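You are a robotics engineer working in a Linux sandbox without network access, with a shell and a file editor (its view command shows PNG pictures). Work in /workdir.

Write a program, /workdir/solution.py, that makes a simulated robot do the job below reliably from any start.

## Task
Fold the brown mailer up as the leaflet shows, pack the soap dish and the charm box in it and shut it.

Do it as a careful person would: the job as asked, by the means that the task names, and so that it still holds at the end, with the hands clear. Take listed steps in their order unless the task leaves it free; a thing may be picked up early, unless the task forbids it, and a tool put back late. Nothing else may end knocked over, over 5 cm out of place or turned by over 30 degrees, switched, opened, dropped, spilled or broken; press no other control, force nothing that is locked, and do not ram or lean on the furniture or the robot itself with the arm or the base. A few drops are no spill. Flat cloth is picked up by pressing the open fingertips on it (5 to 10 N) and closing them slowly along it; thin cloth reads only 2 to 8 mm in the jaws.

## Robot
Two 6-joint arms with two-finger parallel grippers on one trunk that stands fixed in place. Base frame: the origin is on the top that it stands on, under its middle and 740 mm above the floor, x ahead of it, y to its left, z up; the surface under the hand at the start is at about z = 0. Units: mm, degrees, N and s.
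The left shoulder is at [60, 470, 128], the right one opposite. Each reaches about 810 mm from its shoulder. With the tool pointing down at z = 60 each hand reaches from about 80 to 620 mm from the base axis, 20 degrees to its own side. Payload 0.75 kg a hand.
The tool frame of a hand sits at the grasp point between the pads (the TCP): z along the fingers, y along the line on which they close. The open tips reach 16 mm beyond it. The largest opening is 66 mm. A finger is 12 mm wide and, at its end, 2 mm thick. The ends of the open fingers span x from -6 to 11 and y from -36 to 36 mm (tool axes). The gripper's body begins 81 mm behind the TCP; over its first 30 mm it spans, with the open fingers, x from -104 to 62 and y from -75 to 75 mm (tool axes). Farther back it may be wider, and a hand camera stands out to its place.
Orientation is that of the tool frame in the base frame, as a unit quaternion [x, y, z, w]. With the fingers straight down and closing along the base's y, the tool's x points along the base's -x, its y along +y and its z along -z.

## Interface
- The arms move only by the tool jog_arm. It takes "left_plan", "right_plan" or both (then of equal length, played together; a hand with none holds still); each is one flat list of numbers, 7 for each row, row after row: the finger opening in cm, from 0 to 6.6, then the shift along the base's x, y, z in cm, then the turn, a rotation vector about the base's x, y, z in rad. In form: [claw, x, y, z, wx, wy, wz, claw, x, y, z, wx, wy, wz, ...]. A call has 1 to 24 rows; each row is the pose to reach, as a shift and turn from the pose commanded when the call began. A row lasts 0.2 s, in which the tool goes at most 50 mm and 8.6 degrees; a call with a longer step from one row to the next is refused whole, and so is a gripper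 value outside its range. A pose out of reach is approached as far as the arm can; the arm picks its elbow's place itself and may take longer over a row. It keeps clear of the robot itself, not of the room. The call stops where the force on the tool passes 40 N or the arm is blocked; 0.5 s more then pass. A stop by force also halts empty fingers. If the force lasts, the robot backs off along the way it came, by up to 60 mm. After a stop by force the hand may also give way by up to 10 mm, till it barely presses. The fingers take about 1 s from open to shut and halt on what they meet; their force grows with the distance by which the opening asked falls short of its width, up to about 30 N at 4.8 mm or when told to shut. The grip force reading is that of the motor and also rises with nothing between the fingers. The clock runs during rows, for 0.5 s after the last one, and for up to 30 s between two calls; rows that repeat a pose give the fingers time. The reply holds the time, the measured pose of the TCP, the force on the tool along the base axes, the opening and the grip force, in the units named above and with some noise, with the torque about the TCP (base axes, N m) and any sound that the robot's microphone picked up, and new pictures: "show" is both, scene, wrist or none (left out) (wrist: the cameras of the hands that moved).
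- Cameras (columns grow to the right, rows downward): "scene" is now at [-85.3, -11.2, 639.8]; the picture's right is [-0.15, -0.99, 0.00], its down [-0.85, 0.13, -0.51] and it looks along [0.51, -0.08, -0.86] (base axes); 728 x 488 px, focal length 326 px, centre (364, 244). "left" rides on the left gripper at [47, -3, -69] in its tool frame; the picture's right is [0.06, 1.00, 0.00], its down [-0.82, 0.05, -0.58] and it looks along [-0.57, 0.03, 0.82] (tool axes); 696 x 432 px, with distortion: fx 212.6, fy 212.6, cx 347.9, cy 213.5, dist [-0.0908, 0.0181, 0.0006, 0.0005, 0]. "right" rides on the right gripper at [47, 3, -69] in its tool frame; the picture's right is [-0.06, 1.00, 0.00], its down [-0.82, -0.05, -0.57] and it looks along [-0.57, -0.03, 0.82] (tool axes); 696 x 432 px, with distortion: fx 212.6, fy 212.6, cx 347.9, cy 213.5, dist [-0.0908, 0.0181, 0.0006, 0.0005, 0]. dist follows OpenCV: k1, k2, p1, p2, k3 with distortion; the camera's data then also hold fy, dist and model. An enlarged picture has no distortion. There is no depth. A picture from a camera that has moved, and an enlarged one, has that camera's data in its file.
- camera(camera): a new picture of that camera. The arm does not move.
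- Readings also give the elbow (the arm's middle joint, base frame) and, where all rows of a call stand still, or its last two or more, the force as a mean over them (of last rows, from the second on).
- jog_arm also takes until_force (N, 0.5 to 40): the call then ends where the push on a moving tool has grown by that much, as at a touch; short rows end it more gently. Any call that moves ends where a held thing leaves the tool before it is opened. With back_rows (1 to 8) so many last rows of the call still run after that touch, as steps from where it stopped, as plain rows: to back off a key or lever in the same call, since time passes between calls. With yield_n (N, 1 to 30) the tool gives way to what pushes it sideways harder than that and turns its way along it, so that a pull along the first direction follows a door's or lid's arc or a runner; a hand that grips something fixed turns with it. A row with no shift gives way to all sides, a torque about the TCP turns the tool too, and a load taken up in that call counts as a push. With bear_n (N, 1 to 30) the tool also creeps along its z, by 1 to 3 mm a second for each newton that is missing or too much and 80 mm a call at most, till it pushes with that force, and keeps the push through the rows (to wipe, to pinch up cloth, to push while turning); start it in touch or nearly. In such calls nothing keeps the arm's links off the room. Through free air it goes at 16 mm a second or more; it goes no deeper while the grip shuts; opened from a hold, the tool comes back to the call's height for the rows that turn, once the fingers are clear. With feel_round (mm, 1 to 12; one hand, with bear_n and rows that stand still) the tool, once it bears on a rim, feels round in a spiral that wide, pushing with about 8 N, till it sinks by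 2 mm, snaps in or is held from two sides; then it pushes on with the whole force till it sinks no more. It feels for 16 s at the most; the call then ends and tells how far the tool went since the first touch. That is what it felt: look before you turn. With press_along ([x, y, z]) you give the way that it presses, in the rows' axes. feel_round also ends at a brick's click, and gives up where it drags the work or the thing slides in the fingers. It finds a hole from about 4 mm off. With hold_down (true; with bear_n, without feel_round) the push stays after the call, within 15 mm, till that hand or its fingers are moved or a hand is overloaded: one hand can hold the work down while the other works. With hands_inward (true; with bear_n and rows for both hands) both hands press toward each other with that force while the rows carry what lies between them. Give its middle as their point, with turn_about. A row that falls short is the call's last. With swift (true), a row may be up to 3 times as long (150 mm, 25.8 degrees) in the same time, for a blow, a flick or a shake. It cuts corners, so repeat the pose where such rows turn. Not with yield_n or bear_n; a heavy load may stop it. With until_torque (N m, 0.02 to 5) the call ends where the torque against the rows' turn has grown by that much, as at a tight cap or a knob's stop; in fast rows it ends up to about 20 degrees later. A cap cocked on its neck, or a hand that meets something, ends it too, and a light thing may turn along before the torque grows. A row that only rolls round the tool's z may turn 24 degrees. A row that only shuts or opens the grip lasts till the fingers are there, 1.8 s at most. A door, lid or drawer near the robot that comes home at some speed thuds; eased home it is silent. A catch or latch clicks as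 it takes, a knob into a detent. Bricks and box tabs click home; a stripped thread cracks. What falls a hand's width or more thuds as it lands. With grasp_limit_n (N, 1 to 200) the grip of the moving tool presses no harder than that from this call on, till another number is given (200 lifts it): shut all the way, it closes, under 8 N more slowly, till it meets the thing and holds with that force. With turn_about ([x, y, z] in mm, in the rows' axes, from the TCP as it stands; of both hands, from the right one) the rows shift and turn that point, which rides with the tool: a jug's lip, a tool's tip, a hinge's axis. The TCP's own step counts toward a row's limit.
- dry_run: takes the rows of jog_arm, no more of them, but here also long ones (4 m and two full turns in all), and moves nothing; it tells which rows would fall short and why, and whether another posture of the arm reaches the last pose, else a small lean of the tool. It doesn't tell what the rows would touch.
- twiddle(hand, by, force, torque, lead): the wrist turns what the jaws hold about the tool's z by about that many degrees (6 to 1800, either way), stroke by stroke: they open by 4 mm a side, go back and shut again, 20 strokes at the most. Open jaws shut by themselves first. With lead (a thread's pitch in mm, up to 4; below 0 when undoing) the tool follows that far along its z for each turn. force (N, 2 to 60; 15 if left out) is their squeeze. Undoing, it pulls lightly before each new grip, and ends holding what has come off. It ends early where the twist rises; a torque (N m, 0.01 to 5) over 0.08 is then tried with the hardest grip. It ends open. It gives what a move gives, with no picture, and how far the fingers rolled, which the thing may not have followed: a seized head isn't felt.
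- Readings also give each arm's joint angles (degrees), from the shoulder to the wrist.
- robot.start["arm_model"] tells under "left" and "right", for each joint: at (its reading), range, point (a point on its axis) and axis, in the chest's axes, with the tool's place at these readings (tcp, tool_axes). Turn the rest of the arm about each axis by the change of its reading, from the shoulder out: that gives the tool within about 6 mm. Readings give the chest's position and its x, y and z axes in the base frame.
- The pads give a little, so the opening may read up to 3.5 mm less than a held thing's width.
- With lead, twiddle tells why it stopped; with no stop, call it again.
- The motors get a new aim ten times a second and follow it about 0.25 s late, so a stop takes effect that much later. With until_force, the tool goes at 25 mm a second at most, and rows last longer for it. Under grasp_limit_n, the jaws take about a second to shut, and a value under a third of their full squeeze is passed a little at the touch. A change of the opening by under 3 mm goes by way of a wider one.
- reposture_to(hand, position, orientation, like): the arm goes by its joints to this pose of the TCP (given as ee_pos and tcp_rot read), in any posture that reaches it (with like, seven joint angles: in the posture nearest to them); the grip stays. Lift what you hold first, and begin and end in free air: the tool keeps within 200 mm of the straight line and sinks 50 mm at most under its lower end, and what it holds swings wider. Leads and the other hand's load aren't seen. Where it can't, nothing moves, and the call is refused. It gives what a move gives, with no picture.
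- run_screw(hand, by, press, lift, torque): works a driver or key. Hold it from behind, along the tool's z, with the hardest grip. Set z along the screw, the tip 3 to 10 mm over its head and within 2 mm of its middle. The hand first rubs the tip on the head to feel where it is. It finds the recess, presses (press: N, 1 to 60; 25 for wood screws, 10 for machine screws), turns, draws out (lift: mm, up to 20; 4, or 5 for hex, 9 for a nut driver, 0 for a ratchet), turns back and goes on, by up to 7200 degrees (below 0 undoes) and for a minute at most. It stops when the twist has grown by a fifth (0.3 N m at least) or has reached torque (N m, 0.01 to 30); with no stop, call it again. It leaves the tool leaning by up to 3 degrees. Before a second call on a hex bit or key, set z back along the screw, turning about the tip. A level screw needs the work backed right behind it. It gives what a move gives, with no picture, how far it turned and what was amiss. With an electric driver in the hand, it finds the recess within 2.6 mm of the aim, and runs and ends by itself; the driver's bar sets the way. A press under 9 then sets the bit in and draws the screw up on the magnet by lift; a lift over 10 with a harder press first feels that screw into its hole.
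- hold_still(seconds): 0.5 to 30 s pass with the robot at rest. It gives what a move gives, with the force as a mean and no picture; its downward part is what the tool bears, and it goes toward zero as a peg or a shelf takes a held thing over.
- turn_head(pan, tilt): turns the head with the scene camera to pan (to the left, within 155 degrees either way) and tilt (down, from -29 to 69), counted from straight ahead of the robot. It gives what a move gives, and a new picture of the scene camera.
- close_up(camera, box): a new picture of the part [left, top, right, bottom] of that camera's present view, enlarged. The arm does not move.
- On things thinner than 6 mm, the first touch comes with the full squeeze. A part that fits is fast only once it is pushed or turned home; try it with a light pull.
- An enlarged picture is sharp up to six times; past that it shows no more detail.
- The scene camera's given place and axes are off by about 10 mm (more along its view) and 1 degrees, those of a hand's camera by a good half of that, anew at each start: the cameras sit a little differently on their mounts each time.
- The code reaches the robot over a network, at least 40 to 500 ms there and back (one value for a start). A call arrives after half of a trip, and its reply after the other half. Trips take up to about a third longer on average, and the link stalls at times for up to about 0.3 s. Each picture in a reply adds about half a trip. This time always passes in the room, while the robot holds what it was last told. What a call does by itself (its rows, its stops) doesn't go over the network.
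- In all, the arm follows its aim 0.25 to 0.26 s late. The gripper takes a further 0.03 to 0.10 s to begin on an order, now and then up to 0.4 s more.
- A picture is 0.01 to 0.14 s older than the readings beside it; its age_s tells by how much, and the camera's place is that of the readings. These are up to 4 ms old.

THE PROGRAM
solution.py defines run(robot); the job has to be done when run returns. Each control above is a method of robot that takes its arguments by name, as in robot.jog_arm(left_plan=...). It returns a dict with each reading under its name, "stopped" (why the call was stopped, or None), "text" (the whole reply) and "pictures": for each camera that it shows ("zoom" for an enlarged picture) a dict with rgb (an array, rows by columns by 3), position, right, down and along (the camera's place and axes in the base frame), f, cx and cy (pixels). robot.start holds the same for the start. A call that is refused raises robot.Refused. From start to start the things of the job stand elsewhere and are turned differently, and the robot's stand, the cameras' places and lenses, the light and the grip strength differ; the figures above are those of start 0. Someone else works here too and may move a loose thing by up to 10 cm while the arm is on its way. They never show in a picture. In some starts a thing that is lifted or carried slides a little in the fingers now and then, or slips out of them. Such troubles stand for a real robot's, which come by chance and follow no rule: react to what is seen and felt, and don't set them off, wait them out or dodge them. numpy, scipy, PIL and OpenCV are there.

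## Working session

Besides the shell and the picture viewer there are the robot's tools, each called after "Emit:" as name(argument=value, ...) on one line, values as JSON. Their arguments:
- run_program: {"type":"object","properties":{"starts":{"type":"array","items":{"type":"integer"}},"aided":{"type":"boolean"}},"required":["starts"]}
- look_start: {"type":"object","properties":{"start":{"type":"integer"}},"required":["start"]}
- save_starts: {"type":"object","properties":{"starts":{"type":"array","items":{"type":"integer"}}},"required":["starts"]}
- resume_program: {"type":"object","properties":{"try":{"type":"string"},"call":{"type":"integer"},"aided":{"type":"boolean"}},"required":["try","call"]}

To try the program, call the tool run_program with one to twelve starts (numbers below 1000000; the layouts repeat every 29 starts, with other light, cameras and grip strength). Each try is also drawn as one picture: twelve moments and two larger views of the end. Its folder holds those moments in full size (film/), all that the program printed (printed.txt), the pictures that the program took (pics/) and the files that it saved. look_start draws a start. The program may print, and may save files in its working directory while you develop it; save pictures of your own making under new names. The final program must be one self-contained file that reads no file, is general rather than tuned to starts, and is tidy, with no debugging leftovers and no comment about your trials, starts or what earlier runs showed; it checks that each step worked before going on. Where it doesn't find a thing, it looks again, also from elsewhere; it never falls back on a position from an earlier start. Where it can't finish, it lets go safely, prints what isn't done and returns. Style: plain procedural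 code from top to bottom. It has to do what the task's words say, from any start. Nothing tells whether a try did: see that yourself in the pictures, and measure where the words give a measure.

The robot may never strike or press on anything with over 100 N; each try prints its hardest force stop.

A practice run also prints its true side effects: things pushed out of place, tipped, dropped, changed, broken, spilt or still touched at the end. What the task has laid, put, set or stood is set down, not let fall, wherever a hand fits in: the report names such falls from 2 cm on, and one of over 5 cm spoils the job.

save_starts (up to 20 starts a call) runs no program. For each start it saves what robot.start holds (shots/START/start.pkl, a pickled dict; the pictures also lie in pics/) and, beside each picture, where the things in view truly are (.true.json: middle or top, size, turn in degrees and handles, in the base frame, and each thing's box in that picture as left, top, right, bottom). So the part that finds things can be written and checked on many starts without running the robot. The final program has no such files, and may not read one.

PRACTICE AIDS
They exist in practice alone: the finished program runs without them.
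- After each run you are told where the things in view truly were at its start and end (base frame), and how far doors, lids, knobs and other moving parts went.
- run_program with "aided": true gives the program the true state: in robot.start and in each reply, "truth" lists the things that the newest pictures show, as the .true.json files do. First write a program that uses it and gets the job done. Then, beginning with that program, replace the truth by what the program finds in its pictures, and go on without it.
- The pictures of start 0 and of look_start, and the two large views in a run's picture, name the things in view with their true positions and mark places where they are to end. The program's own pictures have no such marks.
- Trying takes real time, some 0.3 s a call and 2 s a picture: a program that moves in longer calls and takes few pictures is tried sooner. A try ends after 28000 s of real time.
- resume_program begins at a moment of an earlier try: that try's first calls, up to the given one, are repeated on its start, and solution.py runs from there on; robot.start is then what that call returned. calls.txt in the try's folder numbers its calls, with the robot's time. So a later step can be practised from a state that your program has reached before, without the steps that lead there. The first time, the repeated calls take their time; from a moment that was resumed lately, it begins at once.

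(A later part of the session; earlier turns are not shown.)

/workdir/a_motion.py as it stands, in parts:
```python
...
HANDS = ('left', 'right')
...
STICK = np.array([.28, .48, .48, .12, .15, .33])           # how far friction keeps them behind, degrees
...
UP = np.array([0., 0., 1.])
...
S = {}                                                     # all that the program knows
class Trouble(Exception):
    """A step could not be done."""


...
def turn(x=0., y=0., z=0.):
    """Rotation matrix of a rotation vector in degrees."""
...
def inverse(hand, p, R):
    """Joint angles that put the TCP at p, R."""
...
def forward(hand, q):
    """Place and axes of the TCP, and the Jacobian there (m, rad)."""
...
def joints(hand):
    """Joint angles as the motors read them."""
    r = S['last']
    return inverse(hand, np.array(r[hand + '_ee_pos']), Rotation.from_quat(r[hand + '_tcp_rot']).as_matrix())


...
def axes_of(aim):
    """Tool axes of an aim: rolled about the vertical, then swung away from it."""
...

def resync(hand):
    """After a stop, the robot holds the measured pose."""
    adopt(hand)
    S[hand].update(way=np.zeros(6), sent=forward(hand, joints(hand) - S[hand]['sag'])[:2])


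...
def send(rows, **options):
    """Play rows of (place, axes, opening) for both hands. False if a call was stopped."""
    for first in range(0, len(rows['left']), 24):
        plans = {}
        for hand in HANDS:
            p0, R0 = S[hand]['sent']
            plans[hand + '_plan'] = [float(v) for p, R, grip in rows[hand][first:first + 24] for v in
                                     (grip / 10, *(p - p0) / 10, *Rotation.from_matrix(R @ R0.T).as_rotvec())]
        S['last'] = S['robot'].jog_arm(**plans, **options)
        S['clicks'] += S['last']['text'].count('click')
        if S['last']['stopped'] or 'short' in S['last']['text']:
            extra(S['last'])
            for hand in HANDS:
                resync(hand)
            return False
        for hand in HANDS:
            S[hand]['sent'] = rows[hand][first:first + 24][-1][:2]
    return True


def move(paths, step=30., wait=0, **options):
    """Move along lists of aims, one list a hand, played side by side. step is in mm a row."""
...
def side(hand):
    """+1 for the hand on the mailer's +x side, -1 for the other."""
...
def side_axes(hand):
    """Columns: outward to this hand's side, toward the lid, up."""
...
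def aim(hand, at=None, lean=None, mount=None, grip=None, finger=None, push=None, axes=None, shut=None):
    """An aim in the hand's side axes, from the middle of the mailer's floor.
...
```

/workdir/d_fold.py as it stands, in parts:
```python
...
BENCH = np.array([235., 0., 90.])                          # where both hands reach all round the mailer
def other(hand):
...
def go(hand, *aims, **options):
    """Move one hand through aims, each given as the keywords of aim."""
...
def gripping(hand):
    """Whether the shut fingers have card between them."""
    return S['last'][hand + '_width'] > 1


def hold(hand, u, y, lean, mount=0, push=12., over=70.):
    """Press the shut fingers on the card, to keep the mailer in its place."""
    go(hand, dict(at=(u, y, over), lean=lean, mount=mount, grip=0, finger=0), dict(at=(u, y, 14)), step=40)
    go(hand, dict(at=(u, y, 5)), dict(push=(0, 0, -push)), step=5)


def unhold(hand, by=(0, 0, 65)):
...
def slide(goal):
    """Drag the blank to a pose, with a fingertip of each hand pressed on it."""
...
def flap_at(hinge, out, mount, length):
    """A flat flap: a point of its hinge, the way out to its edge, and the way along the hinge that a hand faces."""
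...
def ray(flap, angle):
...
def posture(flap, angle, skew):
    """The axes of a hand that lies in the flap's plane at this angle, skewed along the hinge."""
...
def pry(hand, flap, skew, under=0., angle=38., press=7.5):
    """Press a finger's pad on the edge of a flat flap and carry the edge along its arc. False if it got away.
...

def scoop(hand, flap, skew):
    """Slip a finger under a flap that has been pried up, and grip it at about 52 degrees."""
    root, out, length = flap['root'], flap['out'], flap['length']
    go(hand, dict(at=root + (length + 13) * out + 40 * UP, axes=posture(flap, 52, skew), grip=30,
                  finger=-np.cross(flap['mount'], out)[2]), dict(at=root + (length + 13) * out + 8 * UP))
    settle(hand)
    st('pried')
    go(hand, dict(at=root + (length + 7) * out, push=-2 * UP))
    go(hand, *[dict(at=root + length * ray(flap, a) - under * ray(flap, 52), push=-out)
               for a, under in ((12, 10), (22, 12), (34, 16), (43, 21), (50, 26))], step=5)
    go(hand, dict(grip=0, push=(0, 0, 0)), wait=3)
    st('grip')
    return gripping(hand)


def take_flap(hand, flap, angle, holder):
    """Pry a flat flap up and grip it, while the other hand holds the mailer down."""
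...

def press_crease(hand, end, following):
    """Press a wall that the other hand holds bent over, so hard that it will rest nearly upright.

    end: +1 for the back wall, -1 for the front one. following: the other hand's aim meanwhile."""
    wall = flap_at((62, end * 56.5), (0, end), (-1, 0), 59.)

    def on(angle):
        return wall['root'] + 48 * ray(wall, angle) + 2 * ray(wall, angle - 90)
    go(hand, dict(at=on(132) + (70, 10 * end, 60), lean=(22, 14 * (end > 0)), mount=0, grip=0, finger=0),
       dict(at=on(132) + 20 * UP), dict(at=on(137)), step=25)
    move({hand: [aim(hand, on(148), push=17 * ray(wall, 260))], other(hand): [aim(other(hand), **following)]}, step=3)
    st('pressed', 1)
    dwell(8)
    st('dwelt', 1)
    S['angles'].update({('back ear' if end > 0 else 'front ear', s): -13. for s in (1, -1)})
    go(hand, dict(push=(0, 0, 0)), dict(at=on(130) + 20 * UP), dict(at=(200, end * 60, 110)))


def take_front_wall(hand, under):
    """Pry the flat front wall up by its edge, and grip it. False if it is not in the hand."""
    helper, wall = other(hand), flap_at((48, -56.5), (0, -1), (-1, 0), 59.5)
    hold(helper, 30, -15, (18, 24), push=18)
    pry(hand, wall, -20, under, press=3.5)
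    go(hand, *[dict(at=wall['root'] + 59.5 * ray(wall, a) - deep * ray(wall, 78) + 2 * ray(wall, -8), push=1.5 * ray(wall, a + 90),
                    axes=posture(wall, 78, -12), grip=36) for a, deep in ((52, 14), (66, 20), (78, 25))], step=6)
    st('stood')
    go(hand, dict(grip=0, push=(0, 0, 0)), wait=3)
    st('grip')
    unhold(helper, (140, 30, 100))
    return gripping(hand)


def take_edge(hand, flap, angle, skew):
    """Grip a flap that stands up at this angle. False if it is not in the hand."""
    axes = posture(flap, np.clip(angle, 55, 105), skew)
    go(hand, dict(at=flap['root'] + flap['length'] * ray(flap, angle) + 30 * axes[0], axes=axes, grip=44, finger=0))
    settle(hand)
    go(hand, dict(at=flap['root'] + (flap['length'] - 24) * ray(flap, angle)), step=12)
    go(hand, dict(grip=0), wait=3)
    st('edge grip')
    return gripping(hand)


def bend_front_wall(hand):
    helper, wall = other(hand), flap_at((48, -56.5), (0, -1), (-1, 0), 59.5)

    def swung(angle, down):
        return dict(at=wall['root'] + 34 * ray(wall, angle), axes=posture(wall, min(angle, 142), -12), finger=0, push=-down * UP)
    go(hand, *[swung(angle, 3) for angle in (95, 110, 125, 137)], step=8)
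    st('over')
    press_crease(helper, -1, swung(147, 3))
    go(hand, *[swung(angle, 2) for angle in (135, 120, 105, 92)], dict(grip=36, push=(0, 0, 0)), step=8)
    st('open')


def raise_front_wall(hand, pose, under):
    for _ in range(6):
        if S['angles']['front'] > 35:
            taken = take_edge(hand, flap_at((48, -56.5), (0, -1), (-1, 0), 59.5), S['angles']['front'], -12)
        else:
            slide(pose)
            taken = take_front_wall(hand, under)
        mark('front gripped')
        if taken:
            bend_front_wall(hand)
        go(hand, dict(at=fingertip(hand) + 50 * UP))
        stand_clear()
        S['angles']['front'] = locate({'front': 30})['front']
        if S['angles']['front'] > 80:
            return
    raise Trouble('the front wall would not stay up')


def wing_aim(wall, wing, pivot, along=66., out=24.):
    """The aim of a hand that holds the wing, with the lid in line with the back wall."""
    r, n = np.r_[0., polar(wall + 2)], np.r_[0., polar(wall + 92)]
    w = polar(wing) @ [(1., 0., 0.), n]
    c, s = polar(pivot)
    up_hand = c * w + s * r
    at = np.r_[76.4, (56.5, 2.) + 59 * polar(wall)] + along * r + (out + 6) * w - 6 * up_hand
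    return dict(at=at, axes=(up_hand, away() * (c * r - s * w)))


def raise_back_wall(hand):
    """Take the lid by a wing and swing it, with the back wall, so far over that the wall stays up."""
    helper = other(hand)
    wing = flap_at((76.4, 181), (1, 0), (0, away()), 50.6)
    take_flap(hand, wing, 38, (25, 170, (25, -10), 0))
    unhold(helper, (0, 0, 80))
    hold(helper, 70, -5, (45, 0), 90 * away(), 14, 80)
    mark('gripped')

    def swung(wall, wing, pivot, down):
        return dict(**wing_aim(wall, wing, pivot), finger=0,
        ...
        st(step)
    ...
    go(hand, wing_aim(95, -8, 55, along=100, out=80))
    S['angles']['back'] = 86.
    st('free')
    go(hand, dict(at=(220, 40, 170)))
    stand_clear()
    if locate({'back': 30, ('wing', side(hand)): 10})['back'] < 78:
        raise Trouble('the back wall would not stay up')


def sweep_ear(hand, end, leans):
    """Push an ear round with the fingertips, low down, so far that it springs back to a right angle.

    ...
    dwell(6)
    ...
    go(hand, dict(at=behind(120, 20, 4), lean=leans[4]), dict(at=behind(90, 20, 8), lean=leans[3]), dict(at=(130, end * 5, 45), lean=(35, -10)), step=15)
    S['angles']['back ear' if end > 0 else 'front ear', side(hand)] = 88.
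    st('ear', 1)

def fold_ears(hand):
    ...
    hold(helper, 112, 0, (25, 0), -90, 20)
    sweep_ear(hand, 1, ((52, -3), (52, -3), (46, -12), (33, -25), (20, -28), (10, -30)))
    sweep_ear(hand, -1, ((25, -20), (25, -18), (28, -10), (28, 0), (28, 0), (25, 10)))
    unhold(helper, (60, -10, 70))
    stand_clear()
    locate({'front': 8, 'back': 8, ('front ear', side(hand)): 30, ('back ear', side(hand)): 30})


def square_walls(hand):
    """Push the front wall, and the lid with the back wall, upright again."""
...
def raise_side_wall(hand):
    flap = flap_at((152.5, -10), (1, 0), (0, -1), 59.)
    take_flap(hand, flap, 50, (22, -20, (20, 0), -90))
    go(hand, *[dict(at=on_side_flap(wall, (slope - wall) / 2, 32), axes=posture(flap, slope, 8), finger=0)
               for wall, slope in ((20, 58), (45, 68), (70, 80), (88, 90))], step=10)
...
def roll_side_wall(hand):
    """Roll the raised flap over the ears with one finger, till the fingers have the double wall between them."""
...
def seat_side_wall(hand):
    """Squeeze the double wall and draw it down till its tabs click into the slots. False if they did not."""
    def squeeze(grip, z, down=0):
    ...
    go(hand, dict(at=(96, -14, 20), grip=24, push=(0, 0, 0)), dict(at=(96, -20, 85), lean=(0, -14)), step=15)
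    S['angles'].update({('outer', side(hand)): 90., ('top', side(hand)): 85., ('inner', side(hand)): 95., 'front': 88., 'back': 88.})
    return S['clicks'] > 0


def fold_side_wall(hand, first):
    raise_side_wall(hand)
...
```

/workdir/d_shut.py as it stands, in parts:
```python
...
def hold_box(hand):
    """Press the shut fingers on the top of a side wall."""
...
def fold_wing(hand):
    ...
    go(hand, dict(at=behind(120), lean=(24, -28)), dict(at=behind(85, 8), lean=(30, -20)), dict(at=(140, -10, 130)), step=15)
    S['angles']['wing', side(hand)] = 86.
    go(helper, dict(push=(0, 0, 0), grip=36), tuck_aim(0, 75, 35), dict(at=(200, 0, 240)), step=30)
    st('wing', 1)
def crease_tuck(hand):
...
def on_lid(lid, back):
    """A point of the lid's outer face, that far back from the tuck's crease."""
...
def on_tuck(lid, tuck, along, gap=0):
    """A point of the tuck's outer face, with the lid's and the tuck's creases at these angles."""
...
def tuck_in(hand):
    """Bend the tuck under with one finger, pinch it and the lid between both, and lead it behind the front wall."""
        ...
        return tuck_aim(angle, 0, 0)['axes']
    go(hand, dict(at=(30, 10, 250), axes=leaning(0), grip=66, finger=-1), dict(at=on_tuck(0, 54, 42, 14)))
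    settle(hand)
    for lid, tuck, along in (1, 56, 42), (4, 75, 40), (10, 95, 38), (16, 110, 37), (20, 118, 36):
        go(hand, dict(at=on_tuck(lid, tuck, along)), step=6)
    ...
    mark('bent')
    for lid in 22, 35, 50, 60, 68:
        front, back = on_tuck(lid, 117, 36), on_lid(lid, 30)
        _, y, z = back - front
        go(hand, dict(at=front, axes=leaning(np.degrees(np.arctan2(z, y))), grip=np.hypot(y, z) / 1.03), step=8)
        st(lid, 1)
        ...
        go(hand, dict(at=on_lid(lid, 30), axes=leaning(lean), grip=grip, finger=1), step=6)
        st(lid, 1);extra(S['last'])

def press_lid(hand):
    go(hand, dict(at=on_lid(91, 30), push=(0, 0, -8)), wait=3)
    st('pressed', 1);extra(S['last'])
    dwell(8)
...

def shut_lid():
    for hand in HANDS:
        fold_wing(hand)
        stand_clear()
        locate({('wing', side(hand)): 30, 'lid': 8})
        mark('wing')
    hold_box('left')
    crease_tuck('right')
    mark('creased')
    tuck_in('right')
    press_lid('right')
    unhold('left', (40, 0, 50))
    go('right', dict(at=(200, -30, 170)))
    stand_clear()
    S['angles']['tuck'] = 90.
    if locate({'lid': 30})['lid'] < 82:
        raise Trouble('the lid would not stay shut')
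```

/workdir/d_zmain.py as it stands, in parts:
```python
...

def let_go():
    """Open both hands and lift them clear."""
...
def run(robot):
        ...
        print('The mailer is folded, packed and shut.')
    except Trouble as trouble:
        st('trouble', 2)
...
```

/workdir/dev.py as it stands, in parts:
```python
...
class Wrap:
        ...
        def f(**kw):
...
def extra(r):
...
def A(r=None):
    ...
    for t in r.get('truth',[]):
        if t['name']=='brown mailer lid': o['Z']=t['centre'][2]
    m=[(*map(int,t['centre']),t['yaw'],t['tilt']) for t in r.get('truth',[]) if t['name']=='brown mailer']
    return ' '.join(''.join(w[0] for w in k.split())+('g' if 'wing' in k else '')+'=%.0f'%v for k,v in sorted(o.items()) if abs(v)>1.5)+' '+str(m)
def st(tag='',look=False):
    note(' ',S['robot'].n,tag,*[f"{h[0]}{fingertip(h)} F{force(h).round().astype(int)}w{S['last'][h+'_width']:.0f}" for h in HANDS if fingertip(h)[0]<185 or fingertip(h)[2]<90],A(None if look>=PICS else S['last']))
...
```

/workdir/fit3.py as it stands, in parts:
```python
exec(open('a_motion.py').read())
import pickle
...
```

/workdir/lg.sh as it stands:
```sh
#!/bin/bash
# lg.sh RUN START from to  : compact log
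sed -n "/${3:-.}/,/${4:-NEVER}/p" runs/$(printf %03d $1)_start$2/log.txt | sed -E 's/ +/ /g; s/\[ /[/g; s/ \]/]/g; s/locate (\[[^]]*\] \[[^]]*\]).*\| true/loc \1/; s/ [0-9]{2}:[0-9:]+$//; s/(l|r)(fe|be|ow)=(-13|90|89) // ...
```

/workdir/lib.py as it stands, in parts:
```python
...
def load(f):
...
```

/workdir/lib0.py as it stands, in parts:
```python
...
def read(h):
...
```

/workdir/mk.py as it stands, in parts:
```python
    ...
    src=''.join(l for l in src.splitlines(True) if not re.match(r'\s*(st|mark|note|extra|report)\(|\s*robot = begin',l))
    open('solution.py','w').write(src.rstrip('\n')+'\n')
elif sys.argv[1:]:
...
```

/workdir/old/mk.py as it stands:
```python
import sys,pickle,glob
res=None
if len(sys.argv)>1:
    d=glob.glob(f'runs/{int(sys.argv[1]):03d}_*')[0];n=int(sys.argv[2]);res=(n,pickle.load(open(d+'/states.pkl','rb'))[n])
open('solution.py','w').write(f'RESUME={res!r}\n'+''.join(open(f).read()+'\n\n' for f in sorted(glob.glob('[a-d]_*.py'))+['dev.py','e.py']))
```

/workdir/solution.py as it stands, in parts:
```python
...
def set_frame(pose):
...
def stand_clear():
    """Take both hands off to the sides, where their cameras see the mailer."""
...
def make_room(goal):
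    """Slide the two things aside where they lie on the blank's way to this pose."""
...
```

```bash
cd /workdir && W=210 ./lg.sh 78 1 "MARK.*front grip" "210 edge" | grep -vE "^ [0-9]+ (\(|115|135|down|slid|edge|arc|pried|grip)" | sed -E 's/F\[[^]]*\]w[0-9]+//g; s/ Z=[0-9]+//'; echo; W=210 ./lg.sh 78 14 "MARK.*side up" "MARK.*wing" | sed -E 's/ Z=[0-9]+//; s/ l\[2[0-9]\.[^]]*\] F\[[^]]*\]w0//' | grep -vE "^ [0-9]+ (edge|arc|pried|grip)"
```

```text
MARK 67 front gripped t 109.9
 68 over l[49.1 -25.7 32.7]  r[170.4 22.4 106.3]  fw=135 [(318, 8, 2, 90.0, 0)]
 70 pressed l[48.8 -21.8 27.7]  r[64.3 -19.3 34.]  fw=143 lfe=-11 rfe=-11 [(318, 8, 2, 90.0, 0)]
 71 dwelt l[49. -18.8 23.4]  r[64.5 -15.7 30.1]  fw=149 lfe=-29 rfe=-29 [(318, 9, 2, 89.0, 0)]
 73 open l[52.1 -51.6 42.9]  fw=88 [(317, 13, 2, 89.0, 0)]
 loc [325.9 3.8 86.9] [-0.3 2.5 -0.5] fw=88 [(317, 13, 2, 89.0, 0)]
MARK 78 front wall t 140.1
 loc [333.7 0.1 88.9] [3.7 0.1 -1.1] fw=88 [(325, 9, 2, 91.0, 0)]
MARK 103 gripped t 191.9
MARK 111 back over t 206.6
 114 pressed l[103.1 -39.3 77.9]  r[65.8 22. 29.]  bw=143 lbe=-12 l=7 rbe=-12 rlwg=-27 [(329, 7, 2, 91.0, 0)]
 115 dwelt l[102.5 -41.5 74.4]  r[66.4 19.9 25.6]  bw=149 lbe=-30 rbe=-30 rlwg=-28 [(329, 7, 2, 91.0, 0)]
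 117 back l[105.5 36.5 117.3]  lbe=-14 rbe=-14 rlwg=-9 [(322, 7, 2, 90.0, 0)]
 119 free l[159.5 51.9 155.3]  lbe=-14 rbe=-14 [(323, 8, 2, 89.0, 0)]
 loc [331.3 -1.5 87.8] [-2.3 -1.6 -1.1] lbe=-14 rbe=-14 [(323, 8, 2, 89.0, 0)]
MARK 124 back wall t 240.3
 loc [251. 0.7 93.3] [16. 0.7 3.3] lbe=-14 rbe=-14 [(243, 7, 2, 95.0, 0)]
 loc [238.8 -0.9 92.1] [3.8 -0.9 2.1] lbe=-14 rbe=-14 [(231, 5, 2, 94.0, 0)]
MARK 142 slid t 263.1
 155 dwelt l[113.2 3.1 1.7]  r[55.9 34.3 12.]  bw=81 fw=88 lbe=149 rbe=-14 [(230, 6, 2, 94.0, 0)]
 156 ear l[113.3 3.1 1.7]  r[130.8 8. 41.3]  lbe=88 rbe=-14 [(230, 6, 2, 94.0, 0)]
 167 dwelt l[113.8 3.4 1.3]  r[49.9 -29.9 16.1]  bw=81 fw=81 lbe=88 lfe=150 rbe=-14 [(230, 7, 2, 94.0, 0)]
 168 ear l[113.8 3.4 1.3]  r[130.9 -3.8 42.8]  lbe=88 lfe=88 rbe=-14 [(230, 7, 2, 94.0, 0)]
 loc [237.7 1.1 92.1] [-1. 2. 0.] lbe=88 lfe=88 rbe=-14 [(229, 7, 2, 94.0, 0)]
MARK 173 ears t 322.0
 WARN left ['jump'] [-68. -14. 162. -129. 27. 56.] at [170. 110. 45.]
 186 dwelt l[50. 41.9 18.4]  r[114. 4.6 3.1]  bw=76 fw=80 lbe=88 lfe=88 rbe=161 [(229, 7, 2, 94.0, 0)]
 187 ear l[128.7 11.7 43.2]  r[113.8 4.7 3.3]  lbe=88 lfe=88 rbe=95 [(229, 7, 2, 94.0, 0)]
 198 dwelt l[53.1 -29.5 19.9]  r[114. 4.8 3.2]  bw=76 fw=79 lbe=88 lfe=88 rbe=95 rfe=143 [(229, 6, 2, 94.0, 0)]
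 199 ear l[131.9 -3.5 47.]  r[114. 4.8 3.2]  lbe=88 lfe=88 rbe=95 rfe=84 [(229, 6, 2, 94.0, 0)]
 loc [237.1 0.3 92.1] [-0.7 -0.8 0.] lbe=88 lfe=88 rbe=95 rfe=84 [(229, 6, 2, 94.0, 0)]
MARK 204 ears t 380.8

MARK 220 side up t 440.1
 222 front l[67.4 -60.8 37.4] F[-2 -5 -1]w0 r[25.6 -15.7 2.8] F[-2 -1 21]w0 bw=80 fw=92 lbe=94 lfe=88 rbe=92 rfe=88 riw=17 row=47 [(237, -5, 2, 89.0, 0)]
 224 back l[46.4 51.2 194.8] F[2 1 0]w0 r[25.7 -15.6 2.8] F[-1 -1 22]w0 bw=92 fw=87 lbe=94 lfe=88 l=4 rbe=92 rfe=88 rlwg=-2 [(237, -5, 2, 89.0, 0)]
 227 rolled l[43.5 -13.3 52.3] F[1 0 2]w49 r[25.8 -15.6 2.8] F[-3 -1 23]w0 bw=90 fw=87 lbe=94 lfe=88 rbe=92 riw=47 rlwg=-2 rwt=63 [(237, -5, 2, 89.0, 0)]
 230 deep l[57.2 -9.6 9.7] F[3 1 3]w32 bw=89 fw=87 riw=61 rlwg=-2 rwt=98 [(236, -6, 2, 89.0, 0)]
MARK 230 deep t 469.2
 | stopped in row 3 (left hand): the held thing left the tool; the commanded pose is now the measured one
 235 squeezed l[91.4 -15.2 19.8] F[2 1 -1]w12 bw=88 fw=87 riw=103 rlwg=-2 rwt=76 [(237, -3, 2, 88.0, 0)]
 236 ('seated', 2) l[91.3 -15.4 10.5] F[-1 -1 3]w12 bw=88 fw=87 riw=98 rlwg=-2 rwt=82 [(237, -4, 2, 88.0, 0)]
 loc [231.7 -0.6 89.1] [-1.3 -0. -1.] lbe=94 lfe=88 riw=98 rlwg=-2 rwt=82 [(237, -4, 2, 88.0, 0)]
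MARK 241 side t 482.4
 252 up r[94.9 -9.5 91.] F[4 2 -7]w2 bw=88 fw=87 low=84 lwt=5 riw=98 rwt=82 [(235, -4, 3, 88.0, 1)]
 254 free r[149.6 -15.2 132.4] F[0 0 -2]w40 bw=88 fw=87 lbe=93 lfe=88 liw=6 lwt=9 riw=98 rwt=82 [(236, -4, 2, 89.0, 0)]
MARK 254 side up t 519.3
 256 rolled r[49.2 -15.8 56.1] F[3 1 2]w49 bw=88 fw=87 lbe=93 liw=16 lwt=87 riw=98 rwt=82 [(236, -4, 2, 89.0, 0)]
 259 deep r[61.7 -14.7 16.5] F[4 2 3]w31 bw=88 fw=87 liw=60 lwt=98 rlwg=-2 rwt=82 [(236, -3, 2, 88.0, 0)]
MARK 259 deep t 533.2
 | stopped in row 3 (right hand): the held thing left the tool; the commanded pose is now the measured one
 | stopped in row 2 (right hand): the held thing left the tool; the commanded pose is now the measured one
 | stopped in row 1 (right hand): the held thing left the tool; the commanded pose is now the measured one
 | stopped in row 1 (right hand): the held thing left the tool; the commanded pose is now the measured one
 267 squeezed r[91.1 -14.3 20.6] F[3 1 0]w12 bw=88 fw=87 liw=102 lwt=77 rlwg=-2 rwt=82 [(233, -2, 2, 89.0, 0)]
 268 ('seated', 2) r[92.2 -14.3 7.5] F[-1 1 2]w12 bw=88 fw=87 liw=98 lwt=82 rlwg=-2 rwt=82 [(235, -3, 2, 88.0, 0)]
 loc [229.8 0.6 89.9] [-1.9 1.1 0.8] liw=97 lwt=82 riw=98 rlwg=-2 rwt=82 [(235, -1, 2, 89.0, 0)]
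MARK 273 side t 550.0
 seen soap dish [250.2 347.4 36.9] [250.6 348.2 36.3]
 down [-0.2 1.2 0.3]
 width 55.3
 289 set l[-35.7 4.8 11.5] F[2 -1 4]w55 bw=88 fw=87 liw=97 lwt=82 riw=98 rwt=82 [(235, -1, 2, 89.0, 0)]
 inside {'soap dish': array([-36.6, 5.5, 1.4])}
 loc [230. 0.3 89.3] [0.2 -0.3 -0.7] liw=97 lwt=82 riw=98 rlwg=-2 rwt=82 [(235, -1, 2, 88.0, 0)]
MARK 297 packed t 589.5
 seen charm box [249. -347.6 143.2] [250.5 -347.5 143.8]
 down [1.2 1.2 1.2]
 width 47.9
 312 set r[-34.9 4.1 17.5] F[2 0 9]w48 bw=88 fw=87 liw=97 lwt=82 riw=98 rlwg=-2 rwt=82 [(235, 0, 2, 88.0, 0)]
 inside {'soap dish': array([-38.4, 6.5, 1.5]), 'charm box': array([36.5, 4.6, -2.])}
 loc [230. 1.5 89.3] [0. 1.2 0.] liw=97 lwt=82 riw=98 rlwg=-2 rwt=82 [(235, 0, 2, 88.0, 0)]
MARK 320 packed t 628.1
 326 lid r[-3.7 59.5 154.5] F[-3 -1 -1]w2 bw=88 liw=97 lwt=82 riw=98 rlwg=-2 rwt=82 [(235, 0, 2, 88.0, 0)]
 331 -15 l[112.5 73.1 120.4] F[1 2 0]w0 r[-2.1 59.4 154.3] F[-3 -1 2]w2 bw=88 lwt=82 l=2 riw=98 rlwg=3 rwt=82 [(234, -1, 2, 88.0, 0)]
 332 30 l[112.1 44.7 121.] F[2 4 0]w0 r[-1.9 57.9 154.] F[-2 -1 3]w2 bw=88 lwt=82 l=2 riw=98 rlwg=37 rwt=82 [(235, -3, 2, 88.0, 0)]
 333 60 l[101.1 25.2 119.7] F[4 3 0]w0 r[-1.8 57.6 154.] F[-2 -1 3]w2 bw=88 lwt=82 l=2 riw=98 rlwg=60 rwt=82 [(235, -3, 2, 87.0, 0)]
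 334 90 l[83. 17.8 118.6] F[2 1 -1]w0 r[-1.7 57.6 154.] F[-1 0 3]w2 bw=88 fw=87 lwt=82 l=2 riw=98 rlwg=84 rwt=82 [(235, -3, 2, 87.0, 0)]
 335 120 l[65.2 18. 116.8] F[4 1 0]w0 r[-1.4 57.7 154.] F[-1 1 3]w2 bw=88 fw=87 lwt=82 l=2 riw=98 rlwg=109 rwt=82 [(235, -3, 2, 87.0, 0)]
 336 147 l[49.4 28.5 115.6] F[3 0 0]w0 r[-1.2 58. 154.3] F[-1 1 3]w2 bw=88 fw=87 lwt=82 l=2 riw=98 rlwg=139 rwt=82 [(235, -3, 2, 88.0, 0)]
 337 dwelt l[48.3 28.4 116.2] F[3 1 0]w0 r[-0.9 58.5 154.3] F[-1 0 3]w2 bw=88 fw=87 lwt=82 l=2 riw=98 rlwg=139 rwt=82 [(235, -3, 2, 88.0, 0)]
 339 wing l[142.5 -16. 127.3] F[-1 -1 0]w0 bw=88 fw=87 lwt=82 riw=98 rlwg=81 rwt=82 [(235, -3, 2, 88.0, 0)]
 loc [229.5 -1.1 88.8] [-0.5 -2.6 -0.5] liw=97 lwt=82 riw=98 rlwg=81 rwt=82 [(235, -3, 2, 88.0, 0)]
MARK 343 wing t 674.4
```

```bash
cd /workdir && python3 - <<'E'
s=open('a_motion.py').read()
s=s.replace('''    """A step could not be done."""
''','''    """The job cannot go on."""


class Hitch(Exception):
    """A try at a step went wrong."""
''')
s=s.replace('''"""Play rows of (place, axes, opening) for both hands. False if a call was stopped."""''','''"""Play rows of (place, axes, opening) for both hands. False if they fell short or the grip lost its hold."""''')
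s=s.replace('''                resync(hand)
            return False
''','''                resync(hand)
            if S['last']['stopped'] and 'left the tool' not in S['last']['text']:
                raise Hitch('a hand was stopped')
            return False
''')
open('a_motion.py','w').write(s)

s=open('d_fold.py').read()
s=s.replace("return S['last'][hand + '_width'] > 1\n\n\ndef hold","return 1 < S['last'][hand + '_width'] < 6\n\n\ndef hold")
a=s.index('def scoop');b=s.index('def press_crease')
s=s[:a]+'''def take_edge(hand, flap, angle, skew):
    """Grip a flap that stands up at this angle."""
    axes = posture(flap, np.clip(angle, 55, 105), skew)
    go(hand, dict(at=flap['root'] + flap['length'] * ray(flap, angle) + 45 * axes[0], axes=axes, grip=40, finger=0), step=40)
    go(hand, dict(at=flap['root'] + (flap['length'] + 8) * ray(flap, angle)), step=20)
    settle(hand)
    go(hand, dict(at=flap['root'] + (flap['length'] - 24) * ray(flap, angle)), step=12)
    close_on_card(hand)


def slip_under(hand, flap):
    """Slide a finger along the table, under a flap that is off it."""
    edge, out = flap['root'] + flap['length'] * flap['out'], flap['out']
    go(hand, dict(at=edge + 16 * out + 50 * UP, axes=posture(flap, 52, 10), grip=60, finger=-np.cross(flap['mount'], out)[2]),
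       dict(at=edge + 14 * out + 8 * UP))
    settle(hand)
    go(hand, dict(at=edge + 6 * out, push=-UP), dict(at=edge - 8 * out, push=-UP - out), step=5, wait=1)
    st('under')
    if (fingertip(hand) - edge) @ out > -3:
        raise Hitch('a finger did not get under a flap')
    go(hand, dict(at=edge - 13 * out))


def tip_up(hand, flap, pivot, pitch, roll):
    """Get a finger under a flat flap while the other hand tips the mailer up, about a pivot, by its front wall."""
    helper, wall, R = other(hand), flap_at((35, -56.5), (0, -1), (-1, 0), 59.5), turn(y=roll) @ turn(x=-pitch)
    take_edge(helper, wall, S['angles']['front'], -20)
    at, axes = wall['root'] + 35.5 * ray(wall, 90), np.array(posture(wall, 90, -20))
    go(helper, dict(at=pivot + R @ (at - pivot), axes=axes @ R.T), step=6)
    st('tipped')
    slip_under(hand, flap)
    go(helper, dict(at=at, axes=axes, push=-2 * UP), step=6, wait=1)
    go(helper, dict(grip=30, push=(0, 0, 0)), dict(at=at + 55 * UP), step=15)
    st('set down')


def scoop(hand, flap):
    """Lift a flap with the finger that is under it, and grip it at about 52 degrees."""
    go(hand, *[dict(at=flap['root'] + flap['length'] * ray(flap, a) - under * ray(flap, 52), push=-flap['out'], grip=grip)
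               for a, under, grip in ((22, 12, 48), (34, 16, 38), (43, 21, 30), (50, 26, 30))], step=5)
    st('scooped')
    close_on_card(hand)


'''+s[b:]
s=s.replace('''def hold(hand, u, y''','''def close_on_card(hand):
    go(hand, dict(grip=0, push=(0, 0, 0)), wait=3)
    st('grip')
    if not gripping(hand):
        raise Hitch('a flap could not be gripped')


def hold(hand, u, y''')
a=s.index('def take_front_wall');b=s.index('def bend_front_wall')
s=s[:a]+'''def take_front_wall(hand, under):
    """Pry the flat front wall up by its edge, and grip it."""
    helper, wall = other(hand), flap_at((48, -56.5), (0, -1), (-1, 0), 59.5)
    hold(helper, 30, -15, (18, 24), push=18)
    pry(hand, wall, -20, under, press=2.5)
    go(hand, *[dict(at=wall['root'] + 59.5 * ray(wall, a) - deep * ray(wall, 78) + 2 * ray(wall, -8), push=1.5 * ray(wall, a + 90),
                    axes=posture(wall, 78, -12), grip=36) for a, deep in ((52, 14), (66, 20), (78, 25))], step=6)
    st('stood')
    close_on_card(hand)
    unhold(helper, (140, 30, 100))


'''+s[b:]
a=s.index('def raise_front_wall');b=s.index('def wing_aim')
s=s[:a]+'''def raise_front_wall(hand, pose, under):
    if S['angles']['front'] > 35:
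        take_edge(hand, flap_at((48, -56.5), (0, -1), (-1, 0), 59.5), S['angles']['front'], -12)
    else:
        slide(pose)
        take_front_wall(hand, under)
    mark('front gripped')
    bend_front_wall(hand)
    go(hand, dict(at=(48, -58, 90)))


'''+s[b:]
s=s.replace('''def raise_back_wall(hand):''','''def raise_back_wall(hand, pose):''')
s=s.replace('''    take_flap(hand, wing, 38, (25, 170, (25, -10), 0))
    unhold(helper, (0, 0, 80))
''','''    slide(pose)
    if S['angles']['wing', side(hand)] > 12:
        hold(helper, 25, 170, (25, -10), push=14, over=100)
        slip_under(hand, wing)
    else:
        tip_up(hand, wing, np.array([62., 277., 0.]), 6, 2.5)
        hold(helper, 25, 170, (25, -10), push=14, over=100)
    scoop(hand, wing)
    unhold(helper, (0, 0, 80))
''')
s=s.replace('''    S['angles']['back'] = 86.
    st('free')
    go(hand, dict(at=(220, 40, 170)))
    stand_clear()
    if locate({'back': 30, ('wing', side(hand)): 10})['back'] < 78:
        raise Trouble('the back wall would not stay up')
''','''    st('free')
    go(hand, dict(at=(220, 40, 170)))
''')
s=s.replace('''    S['angles']['back ear' if end > 0 else 'front ear', side(hand)] = 88.
''','')
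s=s.replace('''    sweep_ear(hand, 1, ((52, -3), (52, -3), (46, -12), (33, -25), (20, -28), (10, -30)))
    sweep_ear(hand, -1, ((25, -20), (25, -18), (28, -10), (28, 0), (28, 0), (25, 10)))
    unhold(helper, (60, -10, 70))
    stand_clear()
    locate({'front': 8, 'back': 8, ('front ear', side(hand)): 30, ('back ear', side(hand)): 30})
''','''    if S['angles']['back ear', side(hand)] < 60:
        sweep_ear(hand, 1, ((52, -3), (52, -3), (46, -12), (33, -25), (20, -28), (10, -30)))
    if S['angles']['front ear', side(hand)] < 60:
        sweep_ear(hand, -1, ((25, -20), (25, -18), (28, -10), (28, 0), (28, 0), (25, 10)))
    unhold(helper, (60, -10, 70))
''')
s=s.replace('''    take_flap(hand, flap, 50, (22, -20, (20, 0), -90))
''','''    if S['angles']['inner', side(hand)] > 12:
        hold(other(hand), 22, -20, (20, 0), -90, 20, 95)
        slip_under(hand, flap)
    else:
        tip_up(hand, flap, np.array([212., 58., 0.]), 6, 2)
        hold(other(hand), 22, -20, (20, 0), -90, 20, 95)
    scoop(hand, flap)
''')
s=s.replace('''    S['angles'].update({('outer', side(hand)): 90., ('top', side(hand)): 85., ('inner', side(hand)): 95., 'front': 88., 'back': 88.})
    return S['clicks'] > 0
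''','''    if S['clicks'] > 0:
        S['angles'].update({('outer', side(hand)): 90., ('top', side(hand)): 85., ('inner', side(hand)): 95., 'front': 88., 'back': 88.})
''')
s=s.replace('''till its tabs click into the slots. False if they did not."""''','''till its tabs click into the slots."""''')
a=s.index('def fold_side_wall')
s=s[:a]+'''def fold_side_wall(hand):
    if S['angles']['outer', side(hand)] < 25:
        raise_side_wall(hand)
    else:
        hold(other(hand), 22, -20, (20, 0), -90, 20, 95)
    mark('side up')
    if S['angles']['outer', -side(hand)] < 80:
        square_walls(hand)
    roll_side_wall(hand)
    seat_side_wall(hand)


def let_go():
    """Open both hands and lift them clear."""
    move({hand: [dict(push=np.zeros(3), grip=min(max(S['last'][hand + '_width'], 10.) + 12, 66.), shut=0)] for hand in HANDS}, wait=3)
    move({hand: [dict(at=S[hand]['aim']['at'] - 35 * axes_of(S[hand]['aim'])[:, 2] + 35 * UP)] for hand in HANDS}, step=12)


def fold(what, least, loose, step, *arguments):
    """Repeat a step till the creases in least are seen at these angles or more. loose: the others that it may change."""
    for _ in range(4):
        try:
            step(*arguments)
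        except Hitch as hitch:
            note('HITCH', what, hitch)
            let_go()
        stand_clear()
        names = list(least) + list(loose)
        seen = locate({'front': 6, 'back': 6, **dict.fromkeys(names, 30)})
        S['angles'].update({name: seen[name] for name in names + ['front', 'back']})
        mark(what)
        if all(seen[name] > angle for name, angle in least.items()):
            return
    raise Trouble(f'{what} could not be folded')


def fold_mailer():
    stand_clear()
    edge = table_edge()
    note('edge', edge)
    at_edge = np.array([edge - 47, 0. if edge > 352 else 118 * np.sign(S['centre'][1]), 90.])
    make_room(at_edge)
    mark('room')
    fold('the front wall', {'front': 80}, (), raise_front_wall, 'left', at_edge, 7)
    at_edge[0] = max(at_edge[0], 324.) if edge > 352 else at_edge[0]
    fold('the back wall', {'back': 78}, [('wing', 1)], raise_back_wall, 'left', at_edge)
    make_room(BENCH)
    slide(BENCH)
    mark('slid')
    for hand in 'right', 'left':
        fold('the ears', {('back ear', side(hand)): 60, ('front ear', side(hand)): 60}, (), fold_ears, hand)
    for hand in HANDS:
        fold('a side wall', {('outer', side(hand)): 80}, [('inner', side(hand))], fold_side_wall, hand)
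'''
open('d_fold.py','w').write(s)

s=open('d_shut.py').read()
s=s.replace('''    go(hand, dict(grip=0), wait=3)
    st('lid', 1)
    return gripping(hand)
''','''    close_on_card(hand)
''')
s=s.replace("    S['angles']['wing', side(hand)] = 86.\n","")
s=s.replace("grip=66, finger=-1), dict(at=on_tuck(0, 54, 42, 14)))","grip=46, finger=-1), dict(at=on_tuck(0, 54, 37, 14)))")
s=s.replace("(1, 56, 42), (4, 75, 40), (10, 95, 38), (16, 110, 37), (20, 118, 36):","(1, 56, 37), (4, 75, 36), (8, 95, 35), (10, 108, 34), (11, 116, 34):")
s=s.replace('''    for lid in 22, 35, 50, 60, 68:
        front, back = on_tuck(lid, 117, 36), on_lid(lid, 30)
''','''    go(hand, dict(finger=0, grip=36), wait=2)
    st('pinched')
    for lid, far in (16, 20), (25, 23), (37, 27), (50, 30), (60, 30), (68, 30):
        front, back = on_tuck(lid, 117, 34), on_lid(lid, far)
''')
s=s.replace("grip=np.hypot(y, z) / 1.03), step=8)","grip=34, finger=-1), step=8)")
s=s.replace("st(lid, 1);extra(S['last'])","st(lid)").replace("st('pressed', 1);extra(S['last'])","st('pressed')")
a=s.index('def shut_lid')
s=s[:a]+'''def shut_lid():
    hold_box('left')
    crease_tuck('right')
    mark('creased')
    tuck_in('right')
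    press_lid('right')
    unhold('left', (40, 0, 50))
    go('right', dict(at=(200, -30, 170)))


def shut_mailer():
    for hand in HANDS:
        fold('a wing of the lid', {('wing', side(hand)): 72}, (), fold_wing, hand)
    shut_lid()
    stand_clear()
    S['angles'].update(lid=90., tuck=90.)
    if locate({'lid': 30})['lid'] < 82:
        raise Trouble('the lid would not stay shut')
'''
open('d_shut.py','w').write(s)
s=open('d_zmain.py').read()
s=s[:s.index('def let_go')]+s[s.index('def run'):]
s=s.replace("shut_lid()","shut_mailer()").replace("except Trouble as","except (Trouble, Hitch) as")
open('d_zmain.py','w').write(s)
s=open('dev.py').read()
s=s.replace("look=False","look=0")
open('dev.py','w').write(s)
E
cat > fake.py <<'E'
# offline check of a whole dev build (joint limits, crashes): python3 fake.py [layout]
import sys,pickle,json,glob
N=int(sys.argv[1]) if sys.argv[1:] else 16
src=open('solution.py').read();exec(compile(src,'solution.py','exec'))
T=json.load(open(glob.glob(f'shots/{N}/pics/*scene.true.json')[0]));T={x['name']:np.array([*x['centre'][:2],x['yaw']],float) for x in (T if isinstance(T,list) else T['things'])}
class Fake:
    Refused=Exception
    def __init__(s): s.start=pickle.load(open(f'shots/{N}/start.pkl','rb'));s.t=0
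    def jog_arm(s,**k):
        r=dict(S['last']);r['stopped']=None;r['text']='click click';r['time']=r['time']+len(k['left_plan'])/35+.8
        for h in HANDS:
            rows=np.reshape(k[h+'_plan'],(-1,7));assert len(rows)<=24 and 0<=rows[:,0].min() and rows[:,0].max()<=6.6,rows[:,0]
            d=np.diff(np.vstack([np.zeros(7),rows]),axis=0)
            Rs=Rotation.from_rotvec(np.vstack([np.zeros(3),rows[:,4:]]));an=np.degrees((Rs[1:]*Rs[:-1].inv()).magnitude()).max()
            if np.linalg.norm(d[:,1:4],axis=1).max()>4.8 or an>8.3: note('LONG',h,np.linalg.norm(d[:,1:4],axis=1).max(),an)
            row=rows[-1];p0,R0=S[h]['sent'];p=p0+row[1:4]*10;R=Rotation.from_rotvec(row[4:]).as_matrix()@R0
            q=inverse(h,p,R)+S[h]['sag']-STICK*S[h]['way'];p,R,_=forward(h,q)
            r[h+'_ee_pos']=p;r[h+'_tcp_rot']=Rotation.from_matrix(R).as_quat();r[h+'_width']=max(2,S[h]['aim']['grip'])
        return r
    def camera(s,**k): return {}
    def turn_head(s,**k): return {}
def note(*a):print(*a)
def st(*a,**k):pass
def mark(*a,**k):print('mark',a,round(S['last']['time']),end='; ')
def A(*a):return ''
def settle(*a,**k):pass
def dwell(t):S['last']['time']+=t
def fingertip(h):return side_axes(h).T@(S[h]['aim']['at']-S['centre'])
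def locate(loose=()):return {**S['angles'],**{k:(0. if k==('wing',1) and 'back' in loose and len(loose)==3 and S['angles']['outer',1]==0 else 88.) for k,v in dict(loose).items() if v>20}}
def look(c):return None,None
def ware_in(n,*a):return T[n].copy()
def survey():
    set_frame((210.,0,90));move({h:[aim(h,(115,0,60),(40,0),0,66,0)] for h in HANDS});set_frame(T['brown mailer'])
def table_edge(): return {7:318.,0:np.inf,6:np.inf}.get(N,370.)
_drag=drag
def drag(n,p,g):_drag(n,p,g);T[n][:2]=g[:2]
_put=put_in
def put_in(h,n,half):_put(h,n,half);T[n]=np.r_[S['centre'][:2]+[0,36*half*(1 if h=='left' else -1)],0.]
print=(lambda f:lambda *a,**k:None if a and str(a[0]).startswith(('   seen','   down','   width','   inside')) else f(*a,**k))(print)
run(Fake());print('time',S['last']['time'])
E
python3 mk.py && for n in 16 7 14; do python3 fake.py $n; done
```

```text
Traceback (most recent call last):
  File "/workdir/fake.py", line 5, in <module>
    T=json.load(open(glob.glob(f'shots/{N}/pics/*scene.true.json')[0]));T={x['name']:np.array([*x['centre'][:2],x['yaw']],float) for x in (T if isinstance(T,list) else T['things'])}
                                                                                                ~^^^^^^^^^^
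KeyError: 'centre'
Traceback (most recent call last):
  File "/workdir/fake.py", line 5, in <module>
    T=json.load(open(glob.glob(f'shots/{N}/pics/*scene.true.json')[0]));T={x['name']:np.array([*x['centre'][:2],x['yaw']],float) for x in (T if isinstance(T,list) else T['things'])}
                                                                                                ~^^^^^^^^^^
KeyError: 'centre'
Traceback (most recent call last):
  File "/workdir/fake.py", line 5, in <module>
    T=json.load(open(glob.glob(f'shots/{N}/pics/*scene.true.json')[0]));T={x['name']:np.array([*x['centre'][:2],x['yaw']],float) for x in (T if isinstance(T,list) else T['things'])}
                                                                                                ~^^^^^^^^^^
KeyError: 'centre'
```

```bash
cd /workdir && sed -i "s/else T\['things'\])}/else T['things']) if 'centre' in x and 'yaw' in x}/" fake.py && for n in 16 7 14; do python3 fake.py $n; done
```

```text
mark ('surveyed',) 5; edge 370.0
mark ('room',) 10; mark ('front gripped',) 45; mark ('the front wall',) 75; mark ('gripped',) 116; mark ('back over',) 131; mark ('the back wall',) 164; mark ('slid',) 173; mark ('the ears',) 224; mark ('the ears',) 275; mark ('side up',) 317; mark ('deep',) 346; mark ('a side wall',) 356; mark ('side up',) 398; mark ('deep',) 412; mark ('a side wall',) 422; mark ('packed',) 453; mark ('packed',) 482; mark ('a wing of the lid',) 519; mark ('a wing of the lid',) 556; mark ('creased',) 583; mark ('bent',) 593; mark ('entered',) 602; The mailer is folded, packed and shut.
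time 629.7999999999993
mark ('surveyed',) 5; edge 318.0
mark ('room',) 10;    WARN left ['limit'] [-50.  68.  11. -30.  97.  31.] at [  48.  -123.5   44.5]
   WARN left ['limit'] [-50.  70.  11. -30.  95.  32.] at [  48.  -123.5   19.5]
   WARN left ['limit'] [-55.  68.  11. -21.  97.  30.] at [ 48.  -96.1  33.8]
mark ('front gripped',) 46; mark ('the front wall',) 75; mark ('gripped',) 117; mark ('back over',) 131;    WARN left ['limit'] [ -46.   45.   60.  -48.   86. -169.] at [100.2 -37.3  78. ]
mark ('the back wall',) 165; mark ('slid',) 190; mark ('the ears',) 241; mark ('the ears',) 292; mark ('side up',) 333; mark ('deep',) 362; mark ('a side wall',) 373; mark ('side up',) 414; mark ('deep',) 429; mark ('a side wall',) 439; mark ('packed',) 472; mark ('packed',) 496; mark ('packed',) 533; mark ('a wing of the lid',) 570; mark ('a wing of the lid',) 607; mark ('creased',) 634; mark ('bent',) 644; mark ('entered',) 653; The mailer is folded, packed and shut.
time 680.7999999999982
mark ('surveyed',) 5; edge 370.0
mark ('room',) 46; mark ('front gripped',) 82; mark ('the front wall',) 112; mark ('gripped',) 153; mark ('back over',) 168; mark ('the back wall',) 201; mark ('slid',) 210; mark ('the ears',) 261; mark ('the ears',) 312; mark ('side up',) 354; mark ('deep',) 383; mark ('a side wall',) 393; mark ('side up',) 435; mark ('deep',) 449; mark ('a side wall',) 460; mark ('packed',) 489; mark ('packed',) 519; mark ('a wing of the lid',) 556; mark ('a wing of the lid',) 593; mark ('creased',) 620; mark ('bent',) 630; mark ('entered',) 639; The mailer is folded, packed and shut.
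time 666.9999999999987
```

```bash
cd /workdir && python3 - <<'E'
s=open('d_fold.py').read()
s=s.replace("""    fold('the front wall', {'front': 80}, (), raise_front_wall, 'left', at_edge, 7)""","""    hand = 'left' if at_edge[1] >= 0 else 'right'
    fold('the front wall', {'front': 80}, (), raise_front_wall, hand, at_edge, 7)""")
s=s.replace("[('wing', 1)], raise_back_wall, 'left', at_edge)","[('wing', side(hand))], raise_back_wall, hand, at_edge)")
open('d_fold.py','w').write(s)
E
python3 mk.py && python3 fake.py 7 | tr ';' '\n' | grep -v "^ *mark ([^)]*) [0-9]*$"
```

```text
 edge 318.0
 The mailer is folded, packed and shut.
time 680.7999999999982
```

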